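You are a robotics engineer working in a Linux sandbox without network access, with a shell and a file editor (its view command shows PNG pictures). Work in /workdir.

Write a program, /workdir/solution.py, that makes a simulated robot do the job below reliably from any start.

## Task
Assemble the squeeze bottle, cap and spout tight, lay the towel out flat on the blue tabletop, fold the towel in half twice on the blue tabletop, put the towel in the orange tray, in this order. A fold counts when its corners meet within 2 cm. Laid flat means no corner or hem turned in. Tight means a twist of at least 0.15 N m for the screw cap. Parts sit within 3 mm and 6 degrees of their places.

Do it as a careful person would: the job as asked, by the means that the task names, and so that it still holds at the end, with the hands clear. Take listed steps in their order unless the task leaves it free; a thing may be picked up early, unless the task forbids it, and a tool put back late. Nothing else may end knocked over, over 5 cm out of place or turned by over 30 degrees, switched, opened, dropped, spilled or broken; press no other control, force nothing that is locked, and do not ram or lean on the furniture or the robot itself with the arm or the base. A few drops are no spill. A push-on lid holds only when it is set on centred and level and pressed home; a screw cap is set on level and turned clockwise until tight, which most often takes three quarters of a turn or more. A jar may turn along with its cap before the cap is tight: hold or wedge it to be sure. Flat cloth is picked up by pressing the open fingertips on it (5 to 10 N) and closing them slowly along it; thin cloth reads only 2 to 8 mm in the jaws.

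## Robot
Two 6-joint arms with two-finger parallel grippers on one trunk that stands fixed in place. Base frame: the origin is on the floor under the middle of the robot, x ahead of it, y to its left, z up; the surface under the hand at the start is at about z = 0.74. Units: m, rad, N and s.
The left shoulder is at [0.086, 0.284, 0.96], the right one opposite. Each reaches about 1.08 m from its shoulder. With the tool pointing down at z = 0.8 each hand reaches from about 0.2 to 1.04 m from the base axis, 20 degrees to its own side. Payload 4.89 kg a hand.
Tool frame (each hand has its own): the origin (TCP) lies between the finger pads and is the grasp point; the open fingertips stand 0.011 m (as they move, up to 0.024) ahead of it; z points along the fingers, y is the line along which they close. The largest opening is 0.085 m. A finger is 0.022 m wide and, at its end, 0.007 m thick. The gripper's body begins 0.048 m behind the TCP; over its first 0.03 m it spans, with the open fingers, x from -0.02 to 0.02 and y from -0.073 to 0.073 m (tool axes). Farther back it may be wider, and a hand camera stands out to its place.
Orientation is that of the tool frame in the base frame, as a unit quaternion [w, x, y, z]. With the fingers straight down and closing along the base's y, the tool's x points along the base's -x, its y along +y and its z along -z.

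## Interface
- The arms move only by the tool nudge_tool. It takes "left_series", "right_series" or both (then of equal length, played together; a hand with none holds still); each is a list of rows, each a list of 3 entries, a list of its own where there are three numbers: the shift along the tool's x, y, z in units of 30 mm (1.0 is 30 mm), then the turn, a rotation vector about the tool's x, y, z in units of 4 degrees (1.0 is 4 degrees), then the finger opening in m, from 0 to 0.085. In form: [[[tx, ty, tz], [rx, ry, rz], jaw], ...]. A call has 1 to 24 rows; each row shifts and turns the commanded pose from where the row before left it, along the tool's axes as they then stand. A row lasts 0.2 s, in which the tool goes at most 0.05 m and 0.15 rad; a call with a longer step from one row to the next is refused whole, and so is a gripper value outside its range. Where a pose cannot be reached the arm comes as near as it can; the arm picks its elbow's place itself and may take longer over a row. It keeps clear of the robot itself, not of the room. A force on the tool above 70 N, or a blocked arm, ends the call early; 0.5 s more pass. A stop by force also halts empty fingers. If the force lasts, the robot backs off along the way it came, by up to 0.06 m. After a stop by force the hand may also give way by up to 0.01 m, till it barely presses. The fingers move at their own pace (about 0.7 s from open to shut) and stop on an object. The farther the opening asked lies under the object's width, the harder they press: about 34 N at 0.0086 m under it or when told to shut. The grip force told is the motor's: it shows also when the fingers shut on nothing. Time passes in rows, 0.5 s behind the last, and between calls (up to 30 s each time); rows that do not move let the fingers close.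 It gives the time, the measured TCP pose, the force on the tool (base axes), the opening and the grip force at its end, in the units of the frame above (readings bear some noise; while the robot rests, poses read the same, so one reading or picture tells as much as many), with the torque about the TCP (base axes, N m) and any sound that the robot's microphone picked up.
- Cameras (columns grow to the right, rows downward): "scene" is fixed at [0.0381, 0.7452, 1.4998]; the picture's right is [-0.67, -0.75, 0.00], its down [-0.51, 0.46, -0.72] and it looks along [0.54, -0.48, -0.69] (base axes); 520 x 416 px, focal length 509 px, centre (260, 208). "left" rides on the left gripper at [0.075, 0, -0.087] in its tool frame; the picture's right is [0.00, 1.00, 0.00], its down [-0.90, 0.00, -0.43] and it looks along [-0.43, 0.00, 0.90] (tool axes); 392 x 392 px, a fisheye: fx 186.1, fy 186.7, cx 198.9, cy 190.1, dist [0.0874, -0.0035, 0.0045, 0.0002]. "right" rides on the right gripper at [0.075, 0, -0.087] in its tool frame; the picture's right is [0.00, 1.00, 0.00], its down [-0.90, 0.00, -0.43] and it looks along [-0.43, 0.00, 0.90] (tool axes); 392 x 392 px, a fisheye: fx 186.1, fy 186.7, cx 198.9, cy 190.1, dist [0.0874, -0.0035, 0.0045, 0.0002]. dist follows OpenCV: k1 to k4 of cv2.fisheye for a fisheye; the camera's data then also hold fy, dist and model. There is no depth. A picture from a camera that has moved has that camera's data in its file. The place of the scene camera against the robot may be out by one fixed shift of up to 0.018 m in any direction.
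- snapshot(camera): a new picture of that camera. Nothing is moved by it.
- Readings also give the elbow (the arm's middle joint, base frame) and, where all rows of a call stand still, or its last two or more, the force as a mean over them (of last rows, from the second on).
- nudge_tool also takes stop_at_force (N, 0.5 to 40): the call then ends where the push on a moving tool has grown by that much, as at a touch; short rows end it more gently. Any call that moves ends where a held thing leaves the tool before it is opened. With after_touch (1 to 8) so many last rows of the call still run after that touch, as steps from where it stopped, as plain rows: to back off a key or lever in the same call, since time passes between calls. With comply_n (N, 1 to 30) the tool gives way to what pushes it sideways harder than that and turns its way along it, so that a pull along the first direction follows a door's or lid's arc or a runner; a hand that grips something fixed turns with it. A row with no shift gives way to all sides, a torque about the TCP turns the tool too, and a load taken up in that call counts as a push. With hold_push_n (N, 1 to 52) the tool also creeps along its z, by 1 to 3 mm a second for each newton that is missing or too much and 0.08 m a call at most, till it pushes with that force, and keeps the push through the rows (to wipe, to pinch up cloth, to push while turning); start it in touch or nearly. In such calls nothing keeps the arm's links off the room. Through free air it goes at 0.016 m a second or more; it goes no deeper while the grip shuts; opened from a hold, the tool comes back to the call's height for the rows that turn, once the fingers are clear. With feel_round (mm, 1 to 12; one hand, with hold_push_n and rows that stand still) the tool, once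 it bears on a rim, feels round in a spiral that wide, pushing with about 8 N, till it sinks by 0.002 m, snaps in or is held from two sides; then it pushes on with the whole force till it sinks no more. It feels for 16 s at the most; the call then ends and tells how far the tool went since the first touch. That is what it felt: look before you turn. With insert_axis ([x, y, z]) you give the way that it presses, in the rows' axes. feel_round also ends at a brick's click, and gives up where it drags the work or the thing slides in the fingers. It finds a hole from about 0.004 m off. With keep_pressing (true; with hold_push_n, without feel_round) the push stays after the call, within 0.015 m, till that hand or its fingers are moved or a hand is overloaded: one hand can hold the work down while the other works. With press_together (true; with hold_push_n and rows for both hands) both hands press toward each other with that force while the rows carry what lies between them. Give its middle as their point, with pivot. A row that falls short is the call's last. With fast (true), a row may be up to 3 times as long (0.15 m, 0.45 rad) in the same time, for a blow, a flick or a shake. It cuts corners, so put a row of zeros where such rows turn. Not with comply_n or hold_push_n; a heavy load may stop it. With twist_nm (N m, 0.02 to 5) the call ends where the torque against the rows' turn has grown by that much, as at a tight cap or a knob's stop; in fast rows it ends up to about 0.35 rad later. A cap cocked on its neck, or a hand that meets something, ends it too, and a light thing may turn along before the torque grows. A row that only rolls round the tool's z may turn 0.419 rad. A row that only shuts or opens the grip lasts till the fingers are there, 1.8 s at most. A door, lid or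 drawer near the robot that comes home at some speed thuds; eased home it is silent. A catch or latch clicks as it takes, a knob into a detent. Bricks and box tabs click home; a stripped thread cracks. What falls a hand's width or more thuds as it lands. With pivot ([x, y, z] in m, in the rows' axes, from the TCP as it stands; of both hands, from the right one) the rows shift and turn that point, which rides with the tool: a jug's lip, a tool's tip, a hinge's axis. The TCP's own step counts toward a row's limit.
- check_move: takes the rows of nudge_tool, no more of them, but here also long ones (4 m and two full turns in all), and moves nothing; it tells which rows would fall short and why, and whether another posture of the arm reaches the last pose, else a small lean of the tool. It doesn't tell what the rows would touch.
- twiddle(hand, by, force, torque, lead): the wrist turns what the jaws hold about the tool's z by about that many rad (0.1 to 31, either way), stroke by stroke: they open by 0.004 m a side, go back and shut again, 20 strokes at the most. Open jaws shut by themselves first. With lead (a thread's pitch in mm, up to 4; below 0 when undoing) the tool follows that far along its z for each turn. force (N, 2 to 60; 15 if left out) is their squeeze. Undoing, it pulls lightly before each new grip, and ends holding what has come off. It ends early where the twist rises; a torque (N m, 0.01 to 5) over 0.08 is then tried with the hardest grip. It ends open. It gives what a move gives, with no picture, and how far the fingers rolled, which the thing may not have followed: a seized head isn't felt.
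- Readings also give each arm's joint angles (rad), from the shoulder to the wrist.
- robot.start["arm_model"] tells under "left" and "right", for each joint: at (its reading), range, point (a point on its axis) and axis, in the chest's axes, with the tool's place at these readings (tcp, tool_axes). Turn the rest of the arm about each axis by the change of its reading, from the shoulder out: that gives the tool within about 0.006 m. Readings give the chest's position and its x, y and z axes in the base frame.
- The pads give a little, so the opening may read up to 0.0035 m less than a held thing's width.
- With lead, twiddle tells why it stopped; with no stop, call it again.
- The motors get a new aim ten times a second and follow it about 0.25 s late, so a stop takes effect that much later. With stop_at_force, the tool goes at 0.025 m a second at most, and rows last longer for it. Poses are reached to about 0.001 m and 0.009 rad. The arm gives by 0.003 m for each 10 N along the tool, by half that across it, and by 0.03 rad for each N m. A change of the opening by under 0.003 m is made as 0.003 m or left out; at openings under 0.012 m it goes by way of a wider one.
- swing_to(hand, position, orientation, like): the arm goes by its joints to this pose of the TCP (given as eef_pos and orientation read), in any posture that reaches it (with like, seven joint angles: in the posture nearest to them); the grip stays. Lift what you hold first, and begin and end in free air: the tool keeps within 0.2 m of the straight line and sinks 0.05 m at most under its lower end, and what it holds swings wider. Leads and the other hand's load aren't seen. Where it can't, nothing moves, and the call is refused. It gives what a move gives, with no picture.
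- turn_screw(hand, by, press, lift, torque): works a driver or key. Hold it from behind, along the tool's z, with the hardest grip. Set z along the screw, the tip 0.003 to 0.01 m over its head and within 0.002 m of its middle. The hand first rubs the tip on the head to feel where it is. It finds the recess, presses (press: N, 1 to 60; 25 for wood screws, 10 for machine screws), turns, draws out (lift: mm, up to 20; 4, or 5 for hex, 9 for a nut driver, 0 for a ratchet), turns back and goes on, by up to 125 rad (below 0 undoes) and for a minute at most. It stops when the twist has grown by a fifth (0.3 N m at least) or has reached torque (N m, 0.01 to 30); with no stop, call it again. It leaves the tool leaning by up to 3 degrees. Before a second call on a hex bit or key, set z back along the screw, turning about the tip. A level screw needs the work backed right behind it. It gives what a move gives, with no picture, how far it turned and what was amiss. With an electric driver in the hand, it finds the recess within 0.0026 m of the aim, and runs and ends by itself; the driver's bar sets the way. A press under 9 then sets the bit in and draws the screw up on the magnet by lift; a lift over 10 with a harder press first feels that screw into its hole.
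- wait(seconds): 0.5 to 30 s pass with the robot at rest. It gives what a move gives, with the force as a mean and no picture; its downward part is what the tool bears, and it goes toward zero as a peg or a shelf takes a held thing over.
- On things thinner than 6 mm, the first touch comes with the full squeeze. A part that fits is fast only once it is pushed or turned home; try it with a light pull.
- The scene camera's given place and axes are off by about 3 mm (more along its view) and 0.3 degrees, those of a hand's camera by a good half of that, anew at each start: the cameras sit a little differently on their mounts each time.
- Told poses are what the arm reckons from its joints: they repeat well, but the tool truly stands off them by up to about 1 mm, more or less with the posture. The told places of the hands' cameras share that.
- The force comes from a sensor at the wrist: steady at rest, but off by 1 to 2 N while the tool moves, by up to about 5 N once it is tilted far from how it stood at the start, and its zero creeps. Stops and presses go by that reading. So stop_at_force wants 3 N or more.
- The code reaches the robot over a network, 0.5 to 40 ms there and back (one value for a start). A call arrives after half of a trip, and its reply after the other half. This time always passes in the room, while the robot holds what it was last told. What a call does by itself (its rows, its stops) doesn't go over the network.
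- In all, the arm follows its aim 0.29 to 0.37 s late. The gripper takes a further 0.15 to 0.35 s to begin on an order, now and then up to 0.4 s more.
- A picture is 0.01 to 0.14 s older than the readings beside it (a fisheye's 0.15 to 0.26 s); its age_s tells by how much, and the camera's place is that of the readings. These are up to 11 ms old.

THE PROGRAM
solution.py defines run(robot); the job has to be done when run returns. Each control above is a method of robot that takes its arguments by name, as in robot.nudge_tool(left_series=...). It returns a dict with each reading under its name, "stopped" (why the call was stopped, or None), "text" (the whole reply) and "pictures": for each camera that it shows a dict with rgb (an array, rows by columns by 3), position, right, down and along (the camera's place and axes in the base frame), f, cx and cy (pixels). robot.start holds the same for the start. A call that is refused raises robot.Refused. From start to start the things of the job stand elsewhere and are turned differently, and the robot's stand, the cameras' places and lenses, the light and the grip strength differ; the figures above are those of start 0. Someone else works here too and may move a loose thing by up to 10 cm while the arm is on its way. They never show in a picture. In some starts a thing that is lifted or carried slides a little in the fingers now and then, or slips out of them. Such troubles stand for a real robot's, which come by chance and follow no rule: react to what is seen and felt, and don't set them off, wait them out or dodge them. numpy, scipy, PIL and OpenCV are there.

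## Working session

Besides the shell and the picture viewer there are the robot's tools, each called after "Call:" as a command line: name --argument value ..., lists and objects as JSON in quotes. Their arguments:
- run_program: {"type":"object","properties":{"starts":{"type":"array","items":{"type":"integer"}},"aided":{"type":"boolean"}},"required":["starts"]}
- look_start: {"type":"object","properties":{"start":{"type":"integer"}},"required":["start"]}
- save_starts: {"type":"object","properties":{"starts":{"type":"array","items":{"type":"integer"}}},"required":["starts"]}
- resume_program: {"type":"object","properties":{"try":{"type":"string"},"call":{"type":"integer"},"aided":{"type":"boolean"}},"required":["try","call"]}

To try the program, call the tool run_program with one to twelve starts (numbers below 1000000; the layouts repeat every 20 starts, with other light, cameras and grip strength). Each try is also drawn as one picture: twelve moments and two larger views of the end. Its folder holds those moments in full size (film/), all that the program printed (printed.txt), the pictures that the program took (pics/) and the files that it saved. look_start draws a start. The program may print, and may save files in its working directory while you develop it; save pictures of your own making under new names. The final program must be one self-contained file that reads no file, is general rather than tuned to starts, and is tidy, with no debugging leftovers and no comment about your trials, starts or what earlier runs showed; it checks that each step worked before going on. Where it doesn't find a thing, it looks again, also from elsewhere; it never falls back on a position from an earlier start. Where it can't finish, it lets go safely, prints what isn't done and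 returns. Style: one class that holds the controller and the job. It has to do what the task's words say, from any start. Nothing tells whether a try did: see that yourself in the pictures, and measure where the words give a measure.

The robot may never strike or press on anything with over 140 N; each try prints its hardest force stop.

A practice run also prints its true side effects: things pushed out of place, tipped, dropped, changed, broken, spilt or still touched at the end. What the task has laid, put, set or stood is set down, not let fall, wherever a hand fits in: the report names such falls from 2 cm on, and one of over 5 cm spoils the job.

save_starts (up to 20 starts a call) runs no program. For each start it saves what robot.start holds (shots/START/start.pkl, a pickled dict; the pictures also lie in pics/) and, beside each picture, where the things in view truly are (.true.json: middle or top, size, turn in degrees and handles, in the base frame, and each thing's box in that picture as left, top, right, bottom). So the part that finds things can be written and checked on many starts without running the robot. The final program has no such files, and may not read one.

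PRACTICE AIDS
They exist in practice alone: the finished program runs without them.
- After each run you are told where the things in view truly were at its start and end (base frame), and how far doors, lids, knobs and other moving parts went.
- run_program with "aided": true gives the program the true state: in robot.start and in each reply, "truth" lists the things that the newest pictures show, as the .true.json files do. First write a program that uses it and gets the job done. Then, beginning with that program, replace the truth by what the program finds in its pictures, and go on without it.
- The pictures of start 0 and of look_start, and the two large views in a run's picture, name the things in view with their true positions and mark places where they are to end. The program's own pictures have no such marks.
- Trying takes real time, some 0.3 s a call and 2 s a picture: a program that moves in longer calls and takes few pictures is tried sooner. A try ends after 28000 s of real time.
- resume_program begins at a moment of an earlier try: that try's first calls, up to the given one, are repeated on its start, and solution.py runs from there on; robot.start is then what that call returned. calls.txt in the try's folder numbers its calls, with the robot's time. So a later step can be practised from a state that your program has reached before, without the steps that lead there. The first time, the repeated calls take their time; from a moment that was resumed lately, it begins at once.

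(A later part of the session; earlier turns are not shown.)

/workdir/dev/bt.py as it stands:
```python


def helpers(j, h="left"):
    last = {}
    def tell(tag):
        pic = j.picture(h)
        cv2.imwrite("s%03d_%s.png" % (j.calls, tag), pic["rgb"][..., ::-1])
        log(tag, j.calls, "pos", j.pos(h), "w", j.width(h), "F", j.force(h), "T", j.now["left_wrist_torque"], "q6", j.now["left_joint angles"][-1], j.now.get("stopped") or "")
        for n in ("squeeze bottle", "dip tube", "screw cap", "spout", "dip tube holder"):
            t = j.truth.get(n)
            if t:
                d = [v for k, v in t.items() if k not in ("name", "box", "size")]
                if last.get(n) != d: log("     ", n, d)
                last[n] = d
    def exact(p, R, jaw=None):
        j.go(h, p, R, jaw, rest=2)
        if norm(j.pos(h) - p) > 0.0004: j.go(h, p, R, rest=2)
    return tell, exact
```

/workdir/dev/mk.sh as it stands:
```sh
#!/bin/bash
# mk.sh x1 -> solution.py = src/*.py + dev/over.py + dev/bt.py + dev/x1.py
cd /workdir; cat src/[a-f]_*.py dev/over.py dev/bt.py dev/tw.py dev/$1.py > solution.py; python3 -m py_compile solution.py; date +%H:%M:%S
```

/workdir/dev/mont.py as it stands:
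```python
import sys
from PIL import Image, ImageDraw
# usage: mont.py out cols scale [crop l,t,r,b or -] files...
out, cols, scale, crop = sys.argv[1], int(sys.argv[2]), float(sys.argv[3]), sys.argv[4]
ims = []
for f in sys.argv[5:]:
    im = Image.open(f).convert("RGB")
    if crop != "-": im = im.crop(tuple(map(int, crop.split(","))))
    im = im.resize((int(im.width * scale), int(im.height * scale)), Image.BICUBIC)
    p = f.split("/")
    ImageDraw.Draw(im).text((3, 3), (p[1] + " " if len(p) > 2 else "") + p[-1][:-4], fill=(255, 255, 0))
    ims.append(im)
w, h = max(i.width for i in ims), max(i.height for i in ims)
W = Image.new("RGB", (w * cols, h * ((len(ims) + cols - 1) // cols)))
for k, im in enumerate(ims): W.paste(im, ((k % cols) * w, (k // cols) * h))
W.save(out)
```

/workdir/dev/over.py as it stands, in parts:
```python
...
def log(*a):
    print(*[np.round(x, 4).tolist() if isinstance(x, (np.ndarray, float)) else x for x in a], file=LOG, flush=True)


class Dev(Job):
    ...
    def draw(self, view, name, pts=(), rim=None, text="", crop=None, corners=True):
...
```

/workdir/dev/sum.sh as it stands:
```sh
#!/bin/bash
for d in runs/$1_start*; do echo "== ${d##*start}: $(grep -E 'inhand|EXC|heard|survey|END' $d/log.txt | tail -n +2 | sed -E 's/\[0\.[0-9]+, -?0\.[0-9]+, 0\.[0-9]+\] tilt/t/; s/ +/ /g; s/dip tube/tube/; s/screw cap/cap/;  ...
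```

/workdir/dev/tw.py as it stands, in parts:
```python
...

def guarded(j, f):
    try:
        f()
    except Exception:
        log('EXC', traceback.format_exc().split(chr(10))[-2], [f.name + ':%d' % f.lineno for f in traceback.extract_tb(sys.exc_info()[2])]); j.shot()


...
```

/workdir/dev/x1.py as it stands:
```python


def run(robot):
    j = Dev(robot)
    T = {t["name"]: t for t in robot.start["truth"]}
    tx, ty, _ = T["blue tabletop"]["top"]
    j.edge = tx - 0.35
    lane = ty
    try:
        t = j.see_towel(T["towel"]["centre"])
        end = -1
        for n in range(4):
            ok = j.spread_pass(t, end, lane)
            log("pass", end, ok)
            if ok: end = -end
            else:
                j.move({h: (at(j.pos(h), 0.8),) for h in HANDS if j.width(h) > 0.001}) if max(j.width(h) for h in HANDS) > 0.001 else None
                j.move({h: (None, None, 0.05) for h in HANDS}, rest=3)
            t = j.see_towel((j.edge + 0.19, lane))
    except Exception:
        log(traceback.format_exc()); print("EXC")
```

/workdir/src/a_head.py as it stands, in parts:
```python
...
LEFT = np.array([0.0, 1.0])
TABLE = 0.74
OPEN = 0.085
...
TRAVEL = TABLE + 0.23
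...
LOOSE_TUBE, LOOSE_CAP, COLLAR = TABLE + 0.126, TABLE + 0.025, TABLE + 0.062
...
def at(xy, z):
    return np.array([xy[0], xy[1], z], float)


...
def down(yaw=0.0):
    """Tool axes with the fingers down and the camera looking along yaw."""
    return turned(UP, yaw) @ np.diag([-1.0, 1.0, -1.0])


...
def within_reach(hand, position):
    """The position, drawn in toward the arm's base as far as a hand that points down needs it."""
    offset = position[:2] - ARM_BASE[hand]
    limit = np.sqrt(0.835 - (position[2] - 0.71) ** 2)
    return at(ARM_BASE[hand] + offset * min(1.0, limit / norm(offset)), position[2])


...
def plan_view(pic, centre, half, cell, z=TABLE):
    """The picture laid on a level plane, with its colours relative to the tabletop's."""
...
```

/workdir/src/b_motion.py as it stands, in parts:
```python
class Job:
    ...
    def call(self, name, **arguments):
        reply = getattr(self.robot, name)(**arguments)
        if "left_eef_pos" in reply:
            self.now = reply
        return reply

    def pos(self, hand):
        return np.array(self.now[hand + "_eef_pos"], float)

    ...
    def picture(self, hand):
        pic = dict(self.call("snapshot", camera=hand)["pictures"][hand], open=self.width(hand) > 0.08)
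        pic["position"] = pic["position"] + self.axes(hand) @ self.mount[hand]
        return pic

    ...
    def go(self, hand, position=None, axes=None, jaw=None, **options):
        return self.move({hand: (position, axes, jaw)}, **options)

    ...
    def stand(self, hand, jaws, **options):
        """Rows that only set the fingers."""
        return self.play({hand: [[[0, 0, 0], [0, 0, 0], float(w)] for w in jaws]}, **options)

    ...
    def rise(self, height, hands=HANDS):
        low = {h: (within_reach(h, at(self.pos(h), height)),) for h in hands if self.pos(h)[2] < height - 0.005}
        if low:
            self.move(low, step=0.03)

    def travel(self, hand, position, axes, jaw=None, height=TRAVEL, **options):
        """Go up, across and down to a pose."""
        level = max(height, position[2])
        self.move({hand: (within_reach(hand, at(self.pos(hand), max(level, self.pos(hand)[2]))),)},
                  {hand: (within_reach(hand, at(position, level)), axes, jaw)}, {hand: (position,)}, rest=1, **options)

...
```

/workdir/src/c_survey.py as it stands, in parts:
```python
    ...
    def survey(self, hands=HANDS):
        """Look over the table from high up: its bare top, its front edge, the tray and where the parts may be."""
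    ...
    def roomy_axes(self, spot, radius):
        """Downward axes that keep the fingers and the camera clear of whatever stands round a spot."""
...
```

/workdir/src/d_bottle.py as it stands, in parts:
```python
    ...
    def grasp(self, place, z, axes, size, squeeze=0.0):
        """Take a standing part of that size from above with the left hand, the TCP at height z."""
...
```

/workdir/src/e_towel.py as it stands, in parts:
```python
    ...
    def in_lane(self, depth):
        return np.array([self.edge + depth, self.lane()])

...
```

View /workdir/tmp/a.png

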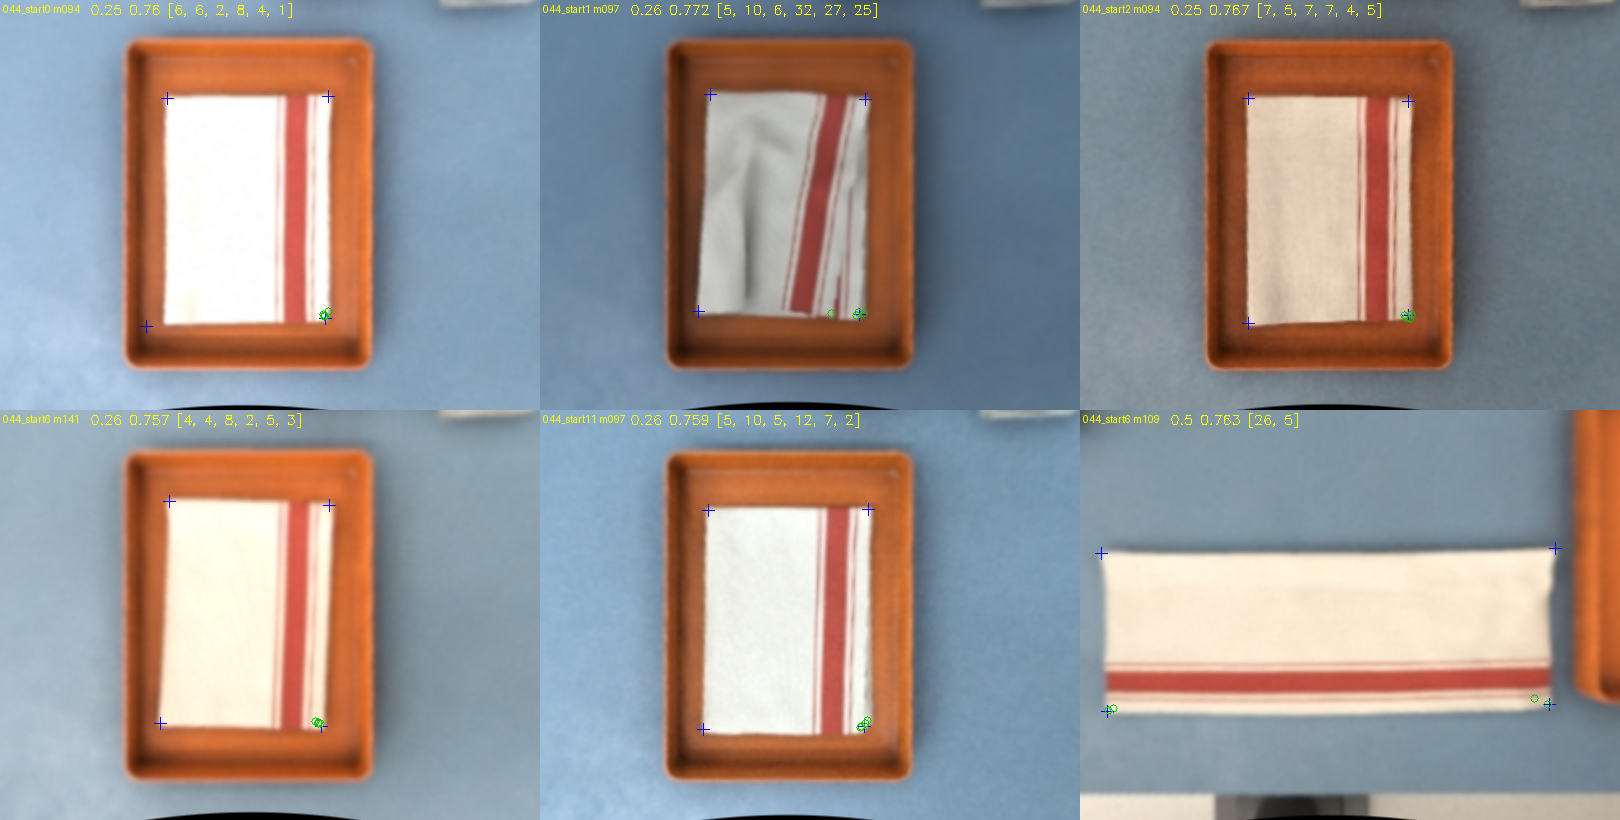

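```bash
cd /workdir; for d in 018_start3 019_start2 019_start10; do echo "== $d"; tail -12 runs/$d/log.txt | cut -c1-200; tail -14 runs/$d/trace.txt | cut -c1-200; done; ls runs | grep -E '^01[89]' | tr '\n' ' '; sh dev/sum.sh 018; sh dev/sum.sh 019
```

```text
== 018_start3
 locate 51 seated tube err [1.2, 0.5] 
fit_cap 51 81.8
 locate 53 cap err [-1.4, 0.1] 
      59 screw cap [0.438, 0.363, 0.96] tilt 0 inhand [-0.7, -0.3, 20.5]
 locate 59 seated tube err [1.4, 0.4] 
 locate 65 seated tube err [1.3, 0.2] 
fit_spout 74 185.5
      76 screw cap [0.422, 0.363, 0.867] tilt 0
 locate 76 spout err [0.8, 0.6] -1
   84 heard: thud
EXC RuntimeError: stopped in row 15 (left hand): the held thing left the tool; the commanded pose is now the measured one ['run:858', 'fit_spout:636', 'locate:804', 'locate:503', 'pinpoint:487', 'look
      85 spout [0.621, 0.233, 0.748] tilt 92
70 nudge_tool t=118.6 {'hold_push_n': 6} | l [0.4244, 0.3631, 0.9021] F[0.2, -0.2, 4.5] T[0.0, 0.13, 0.03] w0.0329 []
71 nudge_tool t=120.8 {'hold_push_n': 6, 'twist_nm': 0.3} | l [0.424, 0.3628, 0.9016] F[-2.1, -2.3, 4.7] T[-0.04, 0.1, 0.04] w0.0329 []
72 twiddle t=183.2 {'hand': 'left', 'by': 20, 'force': 15, 'torque': 0.25, 'lead': 3} | l [0.4231, 0.3627, 0.8925] F[0.0, 0.0, 0.0] T[-0.01, 0.02, 0.02] w0.0487 ['fingers rolled: 12.828', 'strokes: 6'
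73 nudge_tool t=184.2 {} | l [0.4231, 0.3627, 0.8925] F[0.4, -0.4, -0.1] T[0.05, 0.06, 0.02] w0.0487 []
74 nudge_tool t=185.5 {} | l [0.4226, 0.3623, 0.9699] F[0.1, -0.3, -0.5] T[0.03, 0.02, 0.0] w0.0487 []
75 nudge_tool t=188.1 {} | l [0.6939, 0.3405, 0.9303] F[0.2, 0.1, 0.4] T[-0.01, 0.04, 0.01] w0.0487 []
77 nudge_tool t=190.6 {} | l [0.6927, 0.4158, 0.8539] F[0.5, -0.1, 0.3] T[0.02, 0.08, 0.02] w0.0307 []
78 nudge_tool t=192.7 {'stop_at_force': 4} | l [0.6928, 0.4161, 0.8195] F[0.0, 0.1, 0.4] T[-0.02, 0.0, 0.02] w0.0307 []
79 nudge_tool t=193.5 {} | l [0.6927, 0.4161, 0.8195] F[0.2, -0.2, 0.4] T[0.02, 0.03, 0.02] w0.0307 []
80 wait t=194.5 {'seconds': 0.5} | l [0.6927, 0.4161, 0.8195] F[0.0, 0.0, 0.4] T[-0.02, 0.01, 0.01] w0.0307 | r [0.4195, 0.3573, 0.8043] F[2.2, -1.4, 2.1] T[-0.11, 0.23, 0.32] w0.0564 []
81 nudge_tool t=195.6 {} | l [0.6918, 0.4161, 0.8185] F[0.3, -0.1, 0.5] T[0.01, 0.05, 0.01] w0.0307 []
82 nudge_tool t=197.4 {} | l [0.6919, 0.416, 0.8186] F[1.2, -0.2, 0.8] T[0.0, 0.1, 0.01] w0.0127 []
83 nudge_tool t=199.1 {} | l [0.6919, 0.4162, 0.8388] F[0.4, 0.0, -0.4] T[-0.01, 0.06, 0.0] w0.0127 []
84 nudge_tool t=202.5 {} | l [0.5444, 0.3858, 0.9803] F[0.2, 0.2, -0.1] T[-0.02, 0.05, 0.01] w0.0000 ['heard: thud', 'stopped in row 15 (left hand): the held thing left the tool; the commanded pose is
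== 019_start2
 locate 51 seated tube err [-0.1, -0.7] 
fit_cap 51 86.7
 locate 53 cap err [-0.4, -0.1] 
      61 screw cap [0.441, 0.461, 0.959] tilt 0 inhand [-0.6, 0.0, 21.0]
 locate 61 seated tube err [0.2, -0.9] 
 locate 67 seated tube err [0.0, -0.8] 
fit_spout 76 189.8
      78 screw cap [0.426, 0.461, 0.867] tilt 0
 locate 78 spout err [-0.8, -0.6] 0
   84 heard: thud
EXC RuntimeError: stopped in row 13 (left hand): the held thing left the tool; the commanded pose is now the measured one ['run:858', 'fit_spout:636', 'locate:804', 'locate:503', 'pinpoint:487', 'look
      85 spout [0.69, 0.177, 0.751] tilt 104
70 nudge_tool t=119.1 {} | l [0.4271, 0.4617, 0.9104] F[0.1, 0.0, 0.3] T[-0.01, 0.01, 0.02] w0.0328 []
71 nudge_tool t=121.0 {'stop_at_force': 4} | l [0.427, 0.4616, 0.9016] F[0.2, 0.3, -0.3] T[-0.06, 0.07, 0.01] w0.0328 ["stopped in row 7 (left hand): the force on the tool changed by as much as was as
72 nudge_tool t=122.5 {'hold_push_n': 6} | l [0.4269, 0.4615, 0.8959] F[0.3, -0.2, 0.2] T[0.02, 0.06, 0.01] w0.0328 []
73 nudge_tool t=124.8 {'hold_push_n': 6, 'twist_nm': 0.3} | l [0.4273, 0.462, 0.8933] F[-1.7, 1.0, 5.4] T[-0.16, 0.12, 0.03] w0.0328 []
74 twiddle t=187.4 {'hand': 'left', 'by': 20, 'force': 15, 'torque': 0.25, 'lead': 3} | l [0.4267, 0.4614, 0.8897] F[-0.1, 0.0, 0.2] T[-0.02, -0.01, 0.0] w0.0487 ['fingers rolled: 12.06', 'strokes: 6'
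75 nudge_tool t=188.5 {} | l [0.4267, 0.4614, 0.8897] F[-0.2, 0.0, 0.2] T[-0.02, -0.02, -0.01] w0.0487 []
76 nudge_tool t=189.8 {} | l [0.4264, 0.4613, 0.9706] F[-0.4, 0.1, -0.6] T[-0.03, -0.06, 0.01] w0.0487 []
77 nudge_tool t=194.1 {} | l [0.7314, 0.1822, 0.9298] F[0.3, 0.1, 0.4] T[-0.02, 0.06, 0.01] w0.0487 []
79 nudge_tool t=196.8 {} | l [0.731, 0.2575, 0.8539] F[0.4, -0.1, 0.5] T[0.01, 0.07, 0.0] w0.0307 []
80 nudge_tool t=198.9 {'stop_at_force': 4} | l [0.7313, 0.2571, 0.819] F[0.0, 0.0, 0.6] T[0.0, 0.01, 0.02] w0.0307 []
81 nudge_tool t=199.8 {} | l [0.7313, 0.2572, 0.819] F[-0.4, 0.2, 0.4] T[-0.05, -0.04, 0.01] w0.0307 []
82 nudge_tool t=201.9 {} | l [0.7313, 0.2572, 0.8189] F[-0.1, 0.6, 0.5] T[-0.1, -0.01, 0.0] w0.0128 []
83 nudge_tool t=203.6 {} | l [0.731, 0.2572, 0.8384] F[0.1, 0.1, -0.4] T[-0.03, -0.01, -0.02] w0.0128 []
84 nudge_tool t=206.8 {} | l [0.5976, 0.3529, 0.9803] F[0.1, -0.2, 0.1] T[0.03, 0.02, 0.03] w0.0000 ['heard: thud', 'stopped in row 13 (left hand): the held thing left the tool; the commanded pose is 
== 019_start10
 locate 59 seated tube err [-0.0, 0.3] 
fit_cap 59 93.4
 locate 63 cap err [-0.5, 1.6] 
      71 screw cap [0.389, 0.41, 0.958] tilt 0 inhand [-0.7, 0.3, 21.2]
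 locate 71 seated tube err [0.2, 0.3] 
 locate 77 seated tube err [0.1, 0.7] 
fit_spout 86 198.7
      88 screw cap [0.374, 0.409, 0.867] tilt 0
 locate 88 spout err [-0.3, 0.5] -1
   98 heard: thud
EXC RuntimeError: stopped in row 18 (left hand): the held thing left the tool; the commanded pose is now the measured one ['run:858', 'fit_spout:636', 'locate:804', 'locate:503', 'pinpoint:487', 'look
      99 spout [0.601, 0.297, 0.747] tilt 90
84 twiddle t=196.4 {'hand': 'left', 'by': 20, 'force': 15, 'torque': 0.25, 'lead': 3} | l [0.3741, 0.4094, 0.8915] F[0.3, -0.1, 0.1] T[0.0, 0.04, -0.02] w0.0492 ['fingers rolled: 12.863', 'strokes: 6'
85 nudge_tool t=197.5 {} | l [0.3741, 0.4094, 0.8916] F[0.5, -0.3, 0.5] T[0.02, 0.06, -0.02] w0.0492 []
86 nudge_tool t=198.7 {} | l [0.374, 0.4094, 0.9696] F[-0.5, -0.3, -0.2] T[0.04, -0.06, -0.01] w0.0492 []
87 nudge_tool t=202.0 {} | l [0.7386, 0.2634, 0.931] F[0.4, -0.1, 0.2] T[0.01, 0.08, 0.0] w0.0492 []
89 nudge_tool t=203.9 {} | l [0.737, 0.3387, 0.8538] F[0.1, 0.1, 0.0] T[-0.04, 0.03, 0.0] w0.0312 []
90 wait t=204.9 {'seconds': 0.5} | l [0.737, 0.3386, 0.8539] F[0.1, 0.0, 0.1] T[-0.02, 0.03, 0.0] w0.0312 | r [0.3717, 0.4022, 0.8045] F[0.6, -1.1, 0.3] T[0.1, 0.07, 0.17] w0.0540 []
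91 nudge_tool t=206.0 {} | l [0.7371, 0.3377, 0.8539] F[-0.1, -0.3, 0.3] T[0.02, -0.01, 0.0] w0.0312 []
92 nudge_tool t=208.0 {'stop_at_force': 4} | l [0.7372, 0.3379, 0.8185] F[-0.2, -0.1, 0.7] T[0.0, -0.03, -0.01] w0.0312 []
93 nudge_tool t=208.9 {} | l [0.737, 0.3377, 0.8196] F[-0.2, -0.2, 0.4] T[0.0, -0.01, -0.01] w0.0312 []
94 wait t=209.9 {'seconds': 0.5} | l [0.737, 0.3378, 0.8195] F[-0.2, -0.2, 0.1] T[0.02, -0.01, 0.0] w0.0312 | r [0.3718, 0.4021, 0.8045] F[0.3, -1.2, 0.6] T[0.05, 0.06, 0.13] w0.0540 []
95 nudge_tool t=210.9 {} | l [0.7373, 0.3377, 0.8183] F[-0.1, -0.5, 0.2] T[0.06, 0.01, 0.0] w0.0312 []
96 nudge_tool t=212.8 {} | l [0.7381, 0.3379, 0.8188] F[0.2, -0.1, 0.9] T[-0.01, 0.07, 0.0] w0.0129 []
97 nudge_tool t=214.5 {} | l [0.7383, 0.338, 0.8389] F[0.1, 0.1, -0.4] T[-0.04, 0.03, -0.01] w0.0129 []
98 nudge_tool t=218.6 {} | l [0.4114, 0.4029, 0.9788] F[0.2, -0.1, 0.0] T[0.01, 0.05, -0.02] w0.0000 ['heard: thud', 'stopped in row 18 (left hand): the held thing left the tool; the commanded pose is
018_start0 018_start14 018_start17 018_start19 018_start3 018_start8 019_start1 019_start10 019_start11 019_start12 019_start2 019_start23 019_start4 019_start43 019_start5 019_start6 019_start7 019_start9 == 0:  45 tube t 0 [0.7, -0.0, 78.5]; 66 cap t 0 [-0.3, -0.3, 20.6]; 89 spout t 2 [-9.3, 0.1, 12.2]; 95 heard: snap;END;
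== 14:  43 tube t 0 [1.4, -0.2, 79.8]; 65 cap t 0 [-0.9, -0.1, 20.5]; 89 spout t 1 [-9.3, -0.1, 12.4]; 95 heard: snap;END;
== 17:  47 tube t 0 [0.7, -0.9, 79.6]; 67 cap t 0 [-0.8, -0.1, 20.5]; 90 spout t 0 [-10.1, 0.5, 12.7]; 96 heard: snap;END;
== 19:  44 tube t 0 [-0.7, 0.3, 78.6]; 66 cap t 0 [-1.4, -0.2, 23.5]; 93 spout t 0 [-9.2, 0.1, 12.2]; 99 heard: snap;END;
== 3:  39 tube t 0 [1.0, 0.3, 79.7]; 59 cap t 0 [-0.7, -0.3, 20.5]; 84 heard: thud;EXC RuntimeError: stopped in row 15 (left hand): the held thing left the tool; the commanded pose is now the measured one ['run:858', 'fit_spout:636',;
== 8:  40 tube t 0 [0.5, -0.1, 79.3]; 62 cap t 1 [-0.7, -0.2, 19.8]; 90 spout t 0 [-9.9, 0.4, 12.9]; 96 heard: snap;END;
== 1:  44 tube t 0 [-0.3, -1.3, 79.0]; 64 cap t 0 [-1.1, 0.2, 20.6]; 70 cap t 0 [-0.4, 0.2, 20.1]; 90 spout t 1 [-9.5, -0.1, 12.7]; 96 heard: snap; 104 spout t 1 [-10.1, -0.3, 71.8];END;
== 10:  47 tube t 1 [-0.4, -0.9, 79.4]; 71 cap t 0 [-0.7, 0.3, 21.2]; 98 heard: thud;EXC RuntimeError: stopped in row 18 (left hand): the held thing left the tool; the commanded pose is now the measured one ['run:858', 'fit_spout:636',;
== 11:  45 tube t 0 [-0.2, 0.2, 80.5]; 65 cap t 1 [-1.7, -0.4, 20.5]; 71 cap t 1 [-2.0, -0.3, 20.7]; 89 spout t 2 [-8.2, 2.9, 12.5]; 93 heard: snap;END;
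== 12:  43 tube t 0 [-0.0, 0.1, 79.2]; 64 cap t 1 [0.6, 0.1, 20.0]; 90 spout t 1 [-7.8, 0.1, 12.9]; 96 heard: snap; 104 spout t 0 [-8.1, 1.2, 71.8];END;
== 2:  41 tube t 0 [0.9, 0.2, 81.4]; 61 cap t 0 [-0.6, 0.0, 21.0]; 84 heard: thud;EXC RuntimeError: stopped in row 13 (left hand): the held thing left the tool; the commanded pose is now the measured one ['run:858', 'fit_spout:636',;
== 23:  43 tube t 0 [0.3, 0.3, 79.0]; 65 cap t 0 [-0.5, 0.2, 21.1]; 71 cap t 0 [-0.3, -0.1, 21.1]; 89 spout t 7 [-7.7, 0.9, 12.0]; 95 heard: snap;END;
== 4:  43 tube t 0 [0.4, -0.1, 79.5]; 59 cap t 0 [-0.6, 0.7, 16.2]; 85 spout t 0 [-7.8, -0.1, 13.2]; 91 heard: snap;END;
== 43:  45 tube t 0 [0.9, -0.2, 79.3]; 67 cap t 0 [-0.8, -0.5, 20.5]; 93 spout t 0 [-8.6, -0.5, 12.7]; 99 heard: snap;END;
== 5:  42 tube t 0 [0.2, -0.3, 79.1];EXC RuntimeError: the part is not in the fingers ['run:858', 'fit_cap:620', 'grasp:537', 'expect_grip:541']; 59 cap t 0 [6.3, 56.8, 19.9];
== 6:  43 tube t 0 [0.5, -0.3, 79.5]; 66 cap t 1 [-1.5, -0.3, 21.3]; 91 spout t 0 [-8.7, -0.2, 12.3]; 97 heard: snap;END;
== 7:  44 tube t 0 [-0.5, 0.3, 79.6]; 66 cap t 0 [0.0, 0.2, 20.8]; 91 spout t 1 [-9.7, -0.2, 12.5]; 97 heard: snap;END;
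== 9:  43 tube t 0 [-0.6, 0.5, 79.0]; 64 cap t 1 [-0.1, 0.4, 20.2]; 92 spout t 1 [-9.8, -0.0, 13.0]; 96 heard: snap; 104 spout t 1 [-6.8, -5.7, 72.7];END;
```

View /workdir/runs/019_start2/film.png

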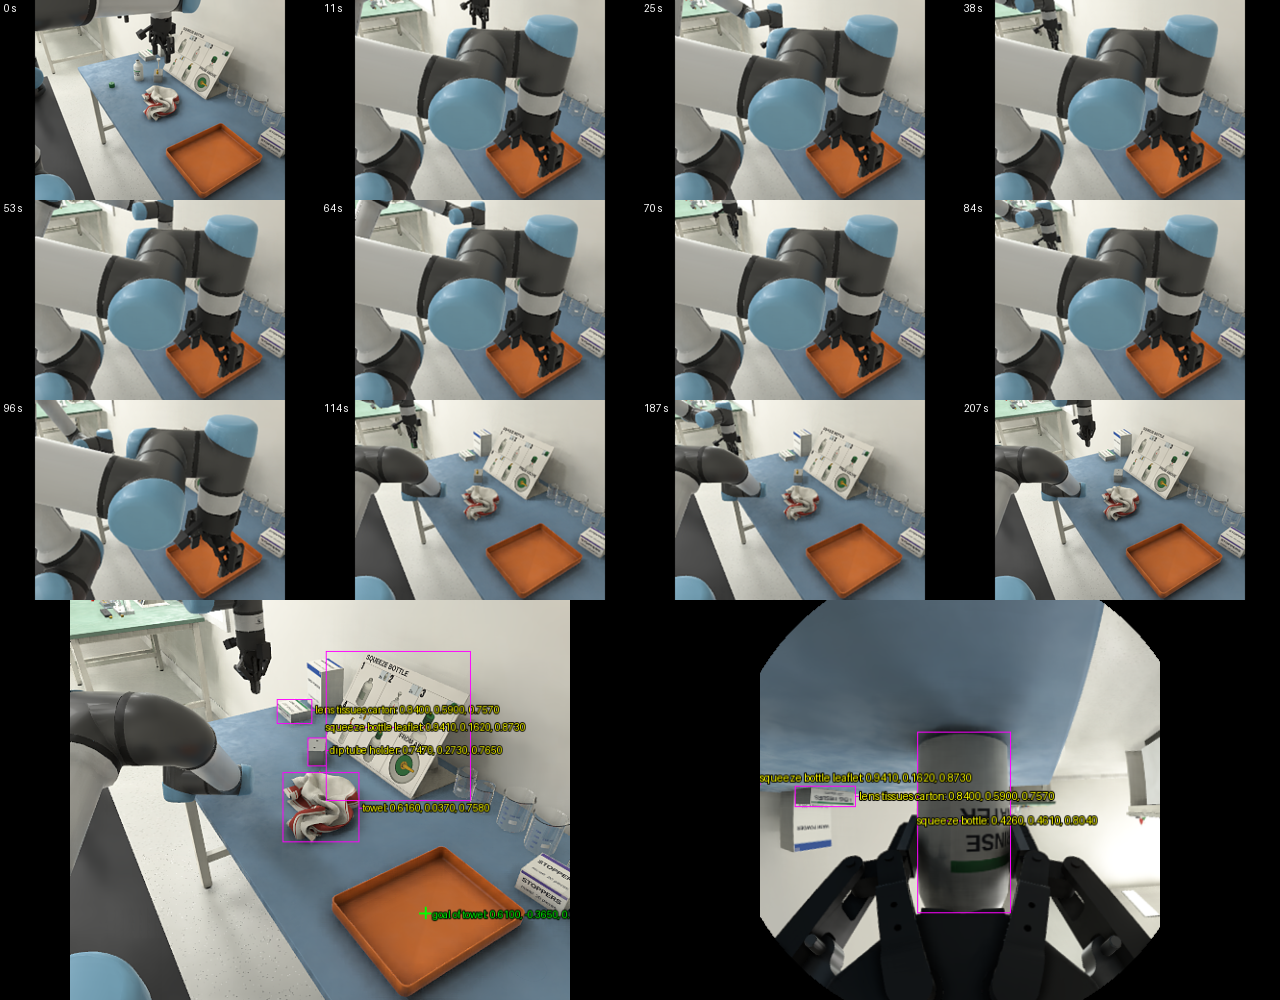

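```bash
cd /workdir; python3 dev/mont.py tmp/a.png 2 1.5 40,0,580,410 runs/044_start6/m086.png runs/044_start6/m096.png runs/044_start16/m048.png runs/044_start0/m051.png; grep -E '^see (86|96|109)' runs/044_start6/log.txt; python3 - <<'E'
import pickle
for f in ("086","096","109"):
    d=pickle.load(open(f"/workdir/runs/044_start6/p{f}.pkl","rb")); print(d["truth"]["towel"])
E
```

```text
see 86 t 261 0.82 0.75 [] [0.747, 0.676, 0.681, 0.741]
see 96 t 282 1.0 0.759 [] [0.744, 0.759, 0.741, 0.741]
see 109 t 320 0.5 0.763 [26, 5] [0.741, 0.763, 0.742, 0.741]
{'name': 'towel', 'centre': [0.456, -0.12, 0.733], 'corners': [[0.33, -0.316, 0.676], [0.597, -0.344, 0.747], [0.613, 0.086, 0.741], [0.344, 0.101, 0.681]], 'top_z': 0.75, 'own_corners': [[0.597, -0.344, 0.747], [0.33, -0.316, 0.676], [0.344, 0.101, 0.681], [0.613, 0.086, 0.741]], 'lies_open': 0.82}
{'name': 'towel', 'centre': [0.554, -0.107, 0.741], 'corners': [[0.401, 0.116, 0.741], [0.399, -0.312, 0.759], [0.708, -0.329, 0.744], [0.717, 0.101, 0.741]], 'top_z': 0.759, 'own_corners': [[0.708, -0.329, 0.744], [0.399, -0.312, 0.759], [0.401, 0.116, 0.741], [0.717, 0.101, 0.741]], 'lies_open': 1.0}
{'name': 'towel', 'centre': [0.52, -0.11, 0.742], 'corners': [[0.444, 0.108, 0.742], [0.45, -0.331, 0.741], [0.602, -0.328, 0.753], [0.601, 0.109, 0.75]], 'top_z': 0.763, 'own_corners': [[0.45, -0.331, 0.741], [0.456, -0.318, 0.763], [0.444, 0.108, 0.742], [0.446, 0.103, 0.741]], 'lies_open': 0.5}
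```

View /workdir/tmp/a.png

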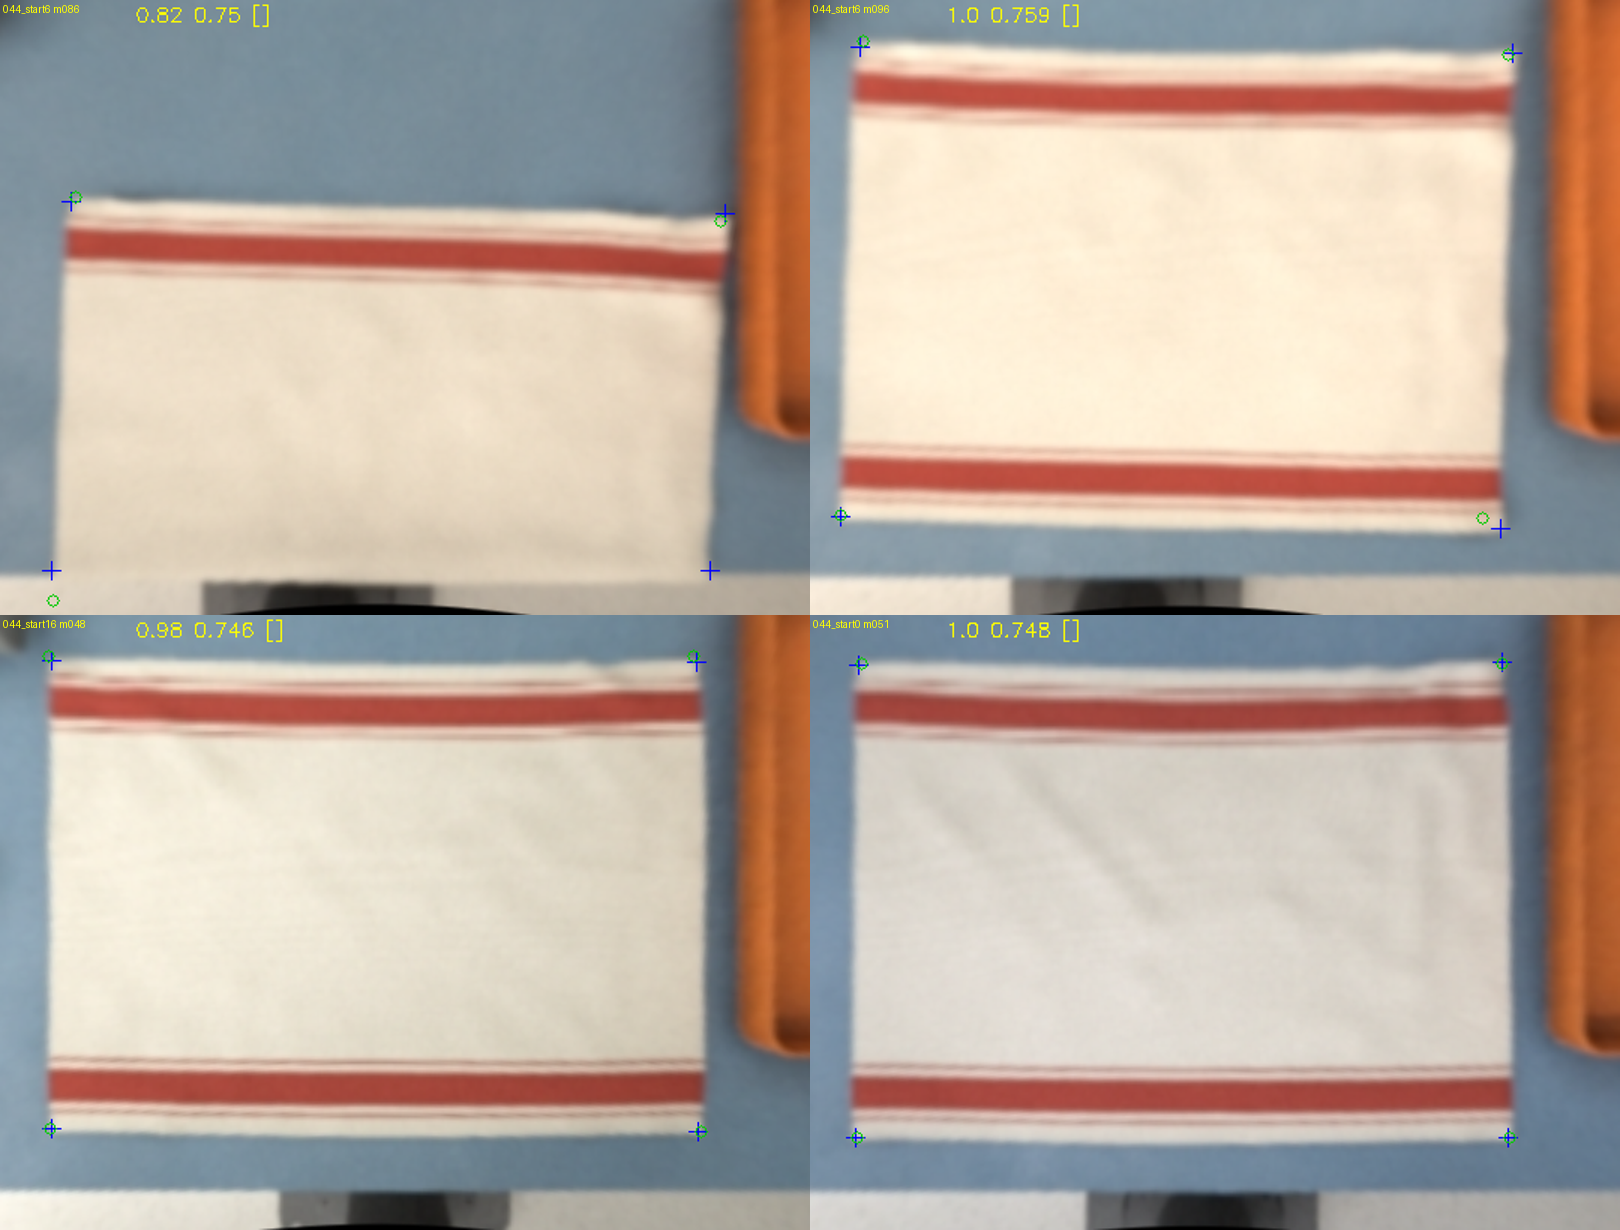

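```bash
cd /workdir
python3 - <<'E'
import pickle,json,glob,numpy as np
for f in ("018_start3/p085","019_start2/p085","019_start10/p099"):
    d=pickle.load(open(f"/workdir/runs/{f}.pkl","rb")); print(d["truth"]["spout"])
print({k:(v.get("size"),v.get("centre")) for k,v in d["truth"].items()})
for s in range(20):
    T={}
    for f in glob.glob(f"shots/{s}/pics/*.true.json")+glob.glob(f"shots/{s}/*.true.json"):
        j=json.load(open(f))
        for t in (j if isinstance(j,list) else j.get("things",[])): T[t["name"]]=t
    if "blue tabletop" not in T: print(s,list(T)); continue
    tx,ty,_=T["blue tabletop"]["top"]; o=np.array([tx-.36,ty-.0125])
    print(s,o.round(2),*[(n[:6],(np.array(t["centre"][:2])-o).round(2).tolist()) for n,t in T.items() if "centre" in t and (t["centre"][1]-o[1]>.1) and n not in("dip tube","spout")])
E
```

```text
{'name': 'spout', 'centre': [0.621, 0.233, 0.748], 'size': [0.03, 0.013, 0.05], 'yaw': -157.0, 'tilt': 92, 'foot_top_z': [0.739, 0.756]}
{'name': 'spout', 'centre': [0.69, 0.177, 0.751], 'size': [0.03, 0.013, 0.05], 'yaw': -10.0, 'tilt': 104, 'foot_top_z': [0.732, 0.77]}
{'name': 'spout', 'centre': [0.601, 0.297, 0.747], 'size': [0.03, 0.013, 0.05], 'yaw': 39.0, 'tilt': 90, 'foot_top_z': [0.739, 0.756]}
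{'squeeze bottle': ([0.057, 0.057, 0.128], [0.374, 0.409, 0.804]), 'dip tube': ([0.024, 0.024, 0.12], [0.373, 0.409, 0.809]), 'screw cap': ([0.033, 0.033, 0.025], [0.374, 0.409, 0.866]), 'spout': ([0.03, 0.013, 0.05], [0.601, 0.297, 0.747]), 'towel': (None, [0.538, 0.097, 0.758]), 'blue tabletop': ([1.38, 0.7], None), 'tray': ([0.219, 0.294], None), 'orange tray': ([0.225, 0.3, 0.035], [0.56, -0.265, 0.757]), 'dip tube holder': ([0.084, 0.052, 0.05], [0.741, 0.36, 0.765]), 'ph strips carton': ([0.09, 0.06, 0.03], [0.79, -0.5, 0.755]), 'stoppers carton': ([0.1, 0.08, 0.055], [0.82, -0.35, 0.767]), 'bottle labels carton': ([0.11, 0.1, 0.09], [0.93, -0.51, 0.785]), 'wash powder carton': ([0.125, 0.09, 0.16], [0.93, 0.7, 0.82]), 'squeeze bottle leaflet': ([0.42, 0.193, 0.265], [0.899, 0.335, 0.873]), 'lens tissues carton': ([0.12, 0.08, 0.035], [0.79, 0.69, 0.757]), 'washed large beaker': ([0.085, 0.083, 0.111], [0.94, -0.36, 0.796]), 'washed medium beaker': ([0.073, 0.071, 0.093], [0.94, -0.16, 0.787]), 'washed small beaker': ([0.055, 0.054, 0.071], [0.94, 0.0, 0.776])}
0 [0.36 0.04] ('squeez', [0.38, 0.5]) ('screw ', [0.11, 0.4]) ('dip tu', [0.39, 0.38])
1 [ 0.41 -0.06] ('squeez', [0.3, 0.34]) ('screw ', [0.13, 0.38]) ('dip tu', [0.4, 0.23])
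2 [ 0.36 -0.01] ('squeez', [0.28, 0.35]) ('screw ', [0.11, 0.35]) ('dip tu', [0.39, 0.29])
3 [0.36 0.04] ('squeez', [0.32, 0.26]) ('screw ', [0.45, 0.47]) ('dip tu', [0.35, 0.4])
4 [0.31 0.04] ('squeez', [0.07, 0.16]) ('screw ', [0.19, 0.43]) ('dip tu', [0.36, 0.34]) ('lens t', [0.48, 0.6]) ('squeez', [0.56, 0.18]) ('wash p', [0.62, 0.61])
5 [0.31 0.04] ('squeez', [0.26, 0.46]) ('screw ', [0.15, 0.21]) ('dip tu', [0.37, 0.29])
6 [ 0.36 -0.11] ('squeez', [0.11, 0.34]) ('screw ', [0.22, 0.32]) ('dip tu', [0.39, 0.29])
7 [ 0.31 -0.01] ('squeez', [0.2, 0.27]) ('screw ', [0.2, 0.42]) ('dip tu', [0.3, 0.36]) ('squeez', [0.53, 0.22]) ('lens t', [0.48, 0.6])
8 [0.41 0.04] ('squeez', [0.36, 0.47]) ('screw ', [0.47, 0.43])
9 [0.31 0.04] ('squeez', [0.45, 0.48]) ('screw ', [0.3, 0.25]) ('dip tu', [0.34, 0.33])
10 [0.31 0.09] ('squeez', [0.2, 0.28]) ('screw ', [0.24, 0.48]) ('dip tu', [0.43, 0.27])
11 [0.41 0.09] ('squeez', [0.15, 0.36]) ('screw ', [0.29, 0.33]) ('dip tu', [0.42, 0.3])
12 [ 0.46 -0.01] ('squeez', [0.23, 0.33]) ('screw ', [0.36, 0.38]) ('towel', [0.23, 0.1])
13 [ 0.41 -0.06] ('squeez', [0.2, 0.36]) ('screw ', [0.31, 0.32]) ('dip tu', [0.39, 0.34]) ('squeez', [0.57, 0.25]) ('lens t', [0.48, 0.6])
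14 [0.31 0.09] ('squeez', [0.24, 0.43]) ('screw ', [0.19, 0.21])
15 [ 0.36 -0.01] ('squeez', [0.16, 0.23]) ('screw ', [0.2, 0.34]) ('dip tu', [0.4, 0.27])
16 [0.31 0.04] ('squeez', [0.23, 0.44]) ('screw ', [0.21, 0.29]) ('dip tu', [0.39, 0.27]) ('squeez', [0.58, 0.22])
17 [ 0.31 -0.11] ('squeez', [0.09, 0.27]) ('screw ', [0.23, 0.41]) ('dip tu', [0.44, 0.29]) ('lens t', [0.48, 0.6])
18 [ 0.41 -0.06] ('squeez', [0.2, 0.28]) ('screw ', [0.14, 0.34]) ('dip tu', [0.4, 0.32])
19 [ 0.46 -0.11] ('squeez', [0.08, 0.21]) ('screw ', [0.46, 0.38]) ('dip tu', [0.31, 0.35]) ('lens t', [0.48, 0.6])
```

```bash
cd /workdir; cat > dev/z1.py <<'E'


def run(robot):
    j = Dev(robot)
    def f():
        j.survey()
        T = j.truth
        rng = np.random.default_rng(int(j.pos("left")[0] * 1e4))
        y = np.radians(T["spout"]["yaw"])
        picks = [("dip tube", np.array(T["dip tube"]["centre"][:2]), LOOSE_TUBE + .019, down(), .0236, .018, 1.03),
                 ("spout", np.array(T["spout"]["centre"][:2]) - .0085 * np.array([np.cos(y), np.sin(y)]), COLLAR + .017, down(y), .0127, 0, .97),
                 ("screw cap", np.array(T["screw cap"]["centre"][:2]), LOOSE_CAP + .008, None, .0328, 0, .95)]
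        for name, p, z, R, size, sq, h in picks:
            try:
                j.grasp(p, z, j.roomy_axes(p, .025) if R is None else R, size, sq)
                j.go("left", at(p, h), step=.03)
                j.go("left", at(j.in_lane(rng.uniform(.15, .25)) + LEFT * rng.uniform(.25, .45), h), down(rng.uniform(-1, 1)))
                j.stand("left", [.06, .06, OPEN, OPEN])
            except Failed as e:
                log("fail", name, e); j.rise(TRAVEL, ["left"])
        j.call("wait", seconds=2)
        j.survey(["left"])
        for name in ("spout", "dip tube", "screw cap"):
            t = j.truth[name]; log(name, t)
            c = np.array(t["centre"][:2])
            if t["centre"][2] < .7: continue
            for yaw, z in ((0, TRAVEL - .04), (-np.pi / 2, TRAVEL - .04)):
                j.travel("left", within_reach("left", at(c, z) - .075 * down(yaw)[:, 0]), down(yaw), OPEN)
                pic = j.picture("left")
                j.draw(plan_view(pic, c, .08, .0004, TABLE + .007), "c%03d" % j.calls, text=name + " %s %s" % (t["yaw"], t["tilt"]), corners=False)
    guarded(j, f)
E
sed -i 's/^def guarded(j, f):/def guarded(j, f):/; s/; j.shot()$/; j.call("snapshot", camera="scene")/' dev/tw.py; sh dev/mk.sh z1
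```

```text
11:05:41
```

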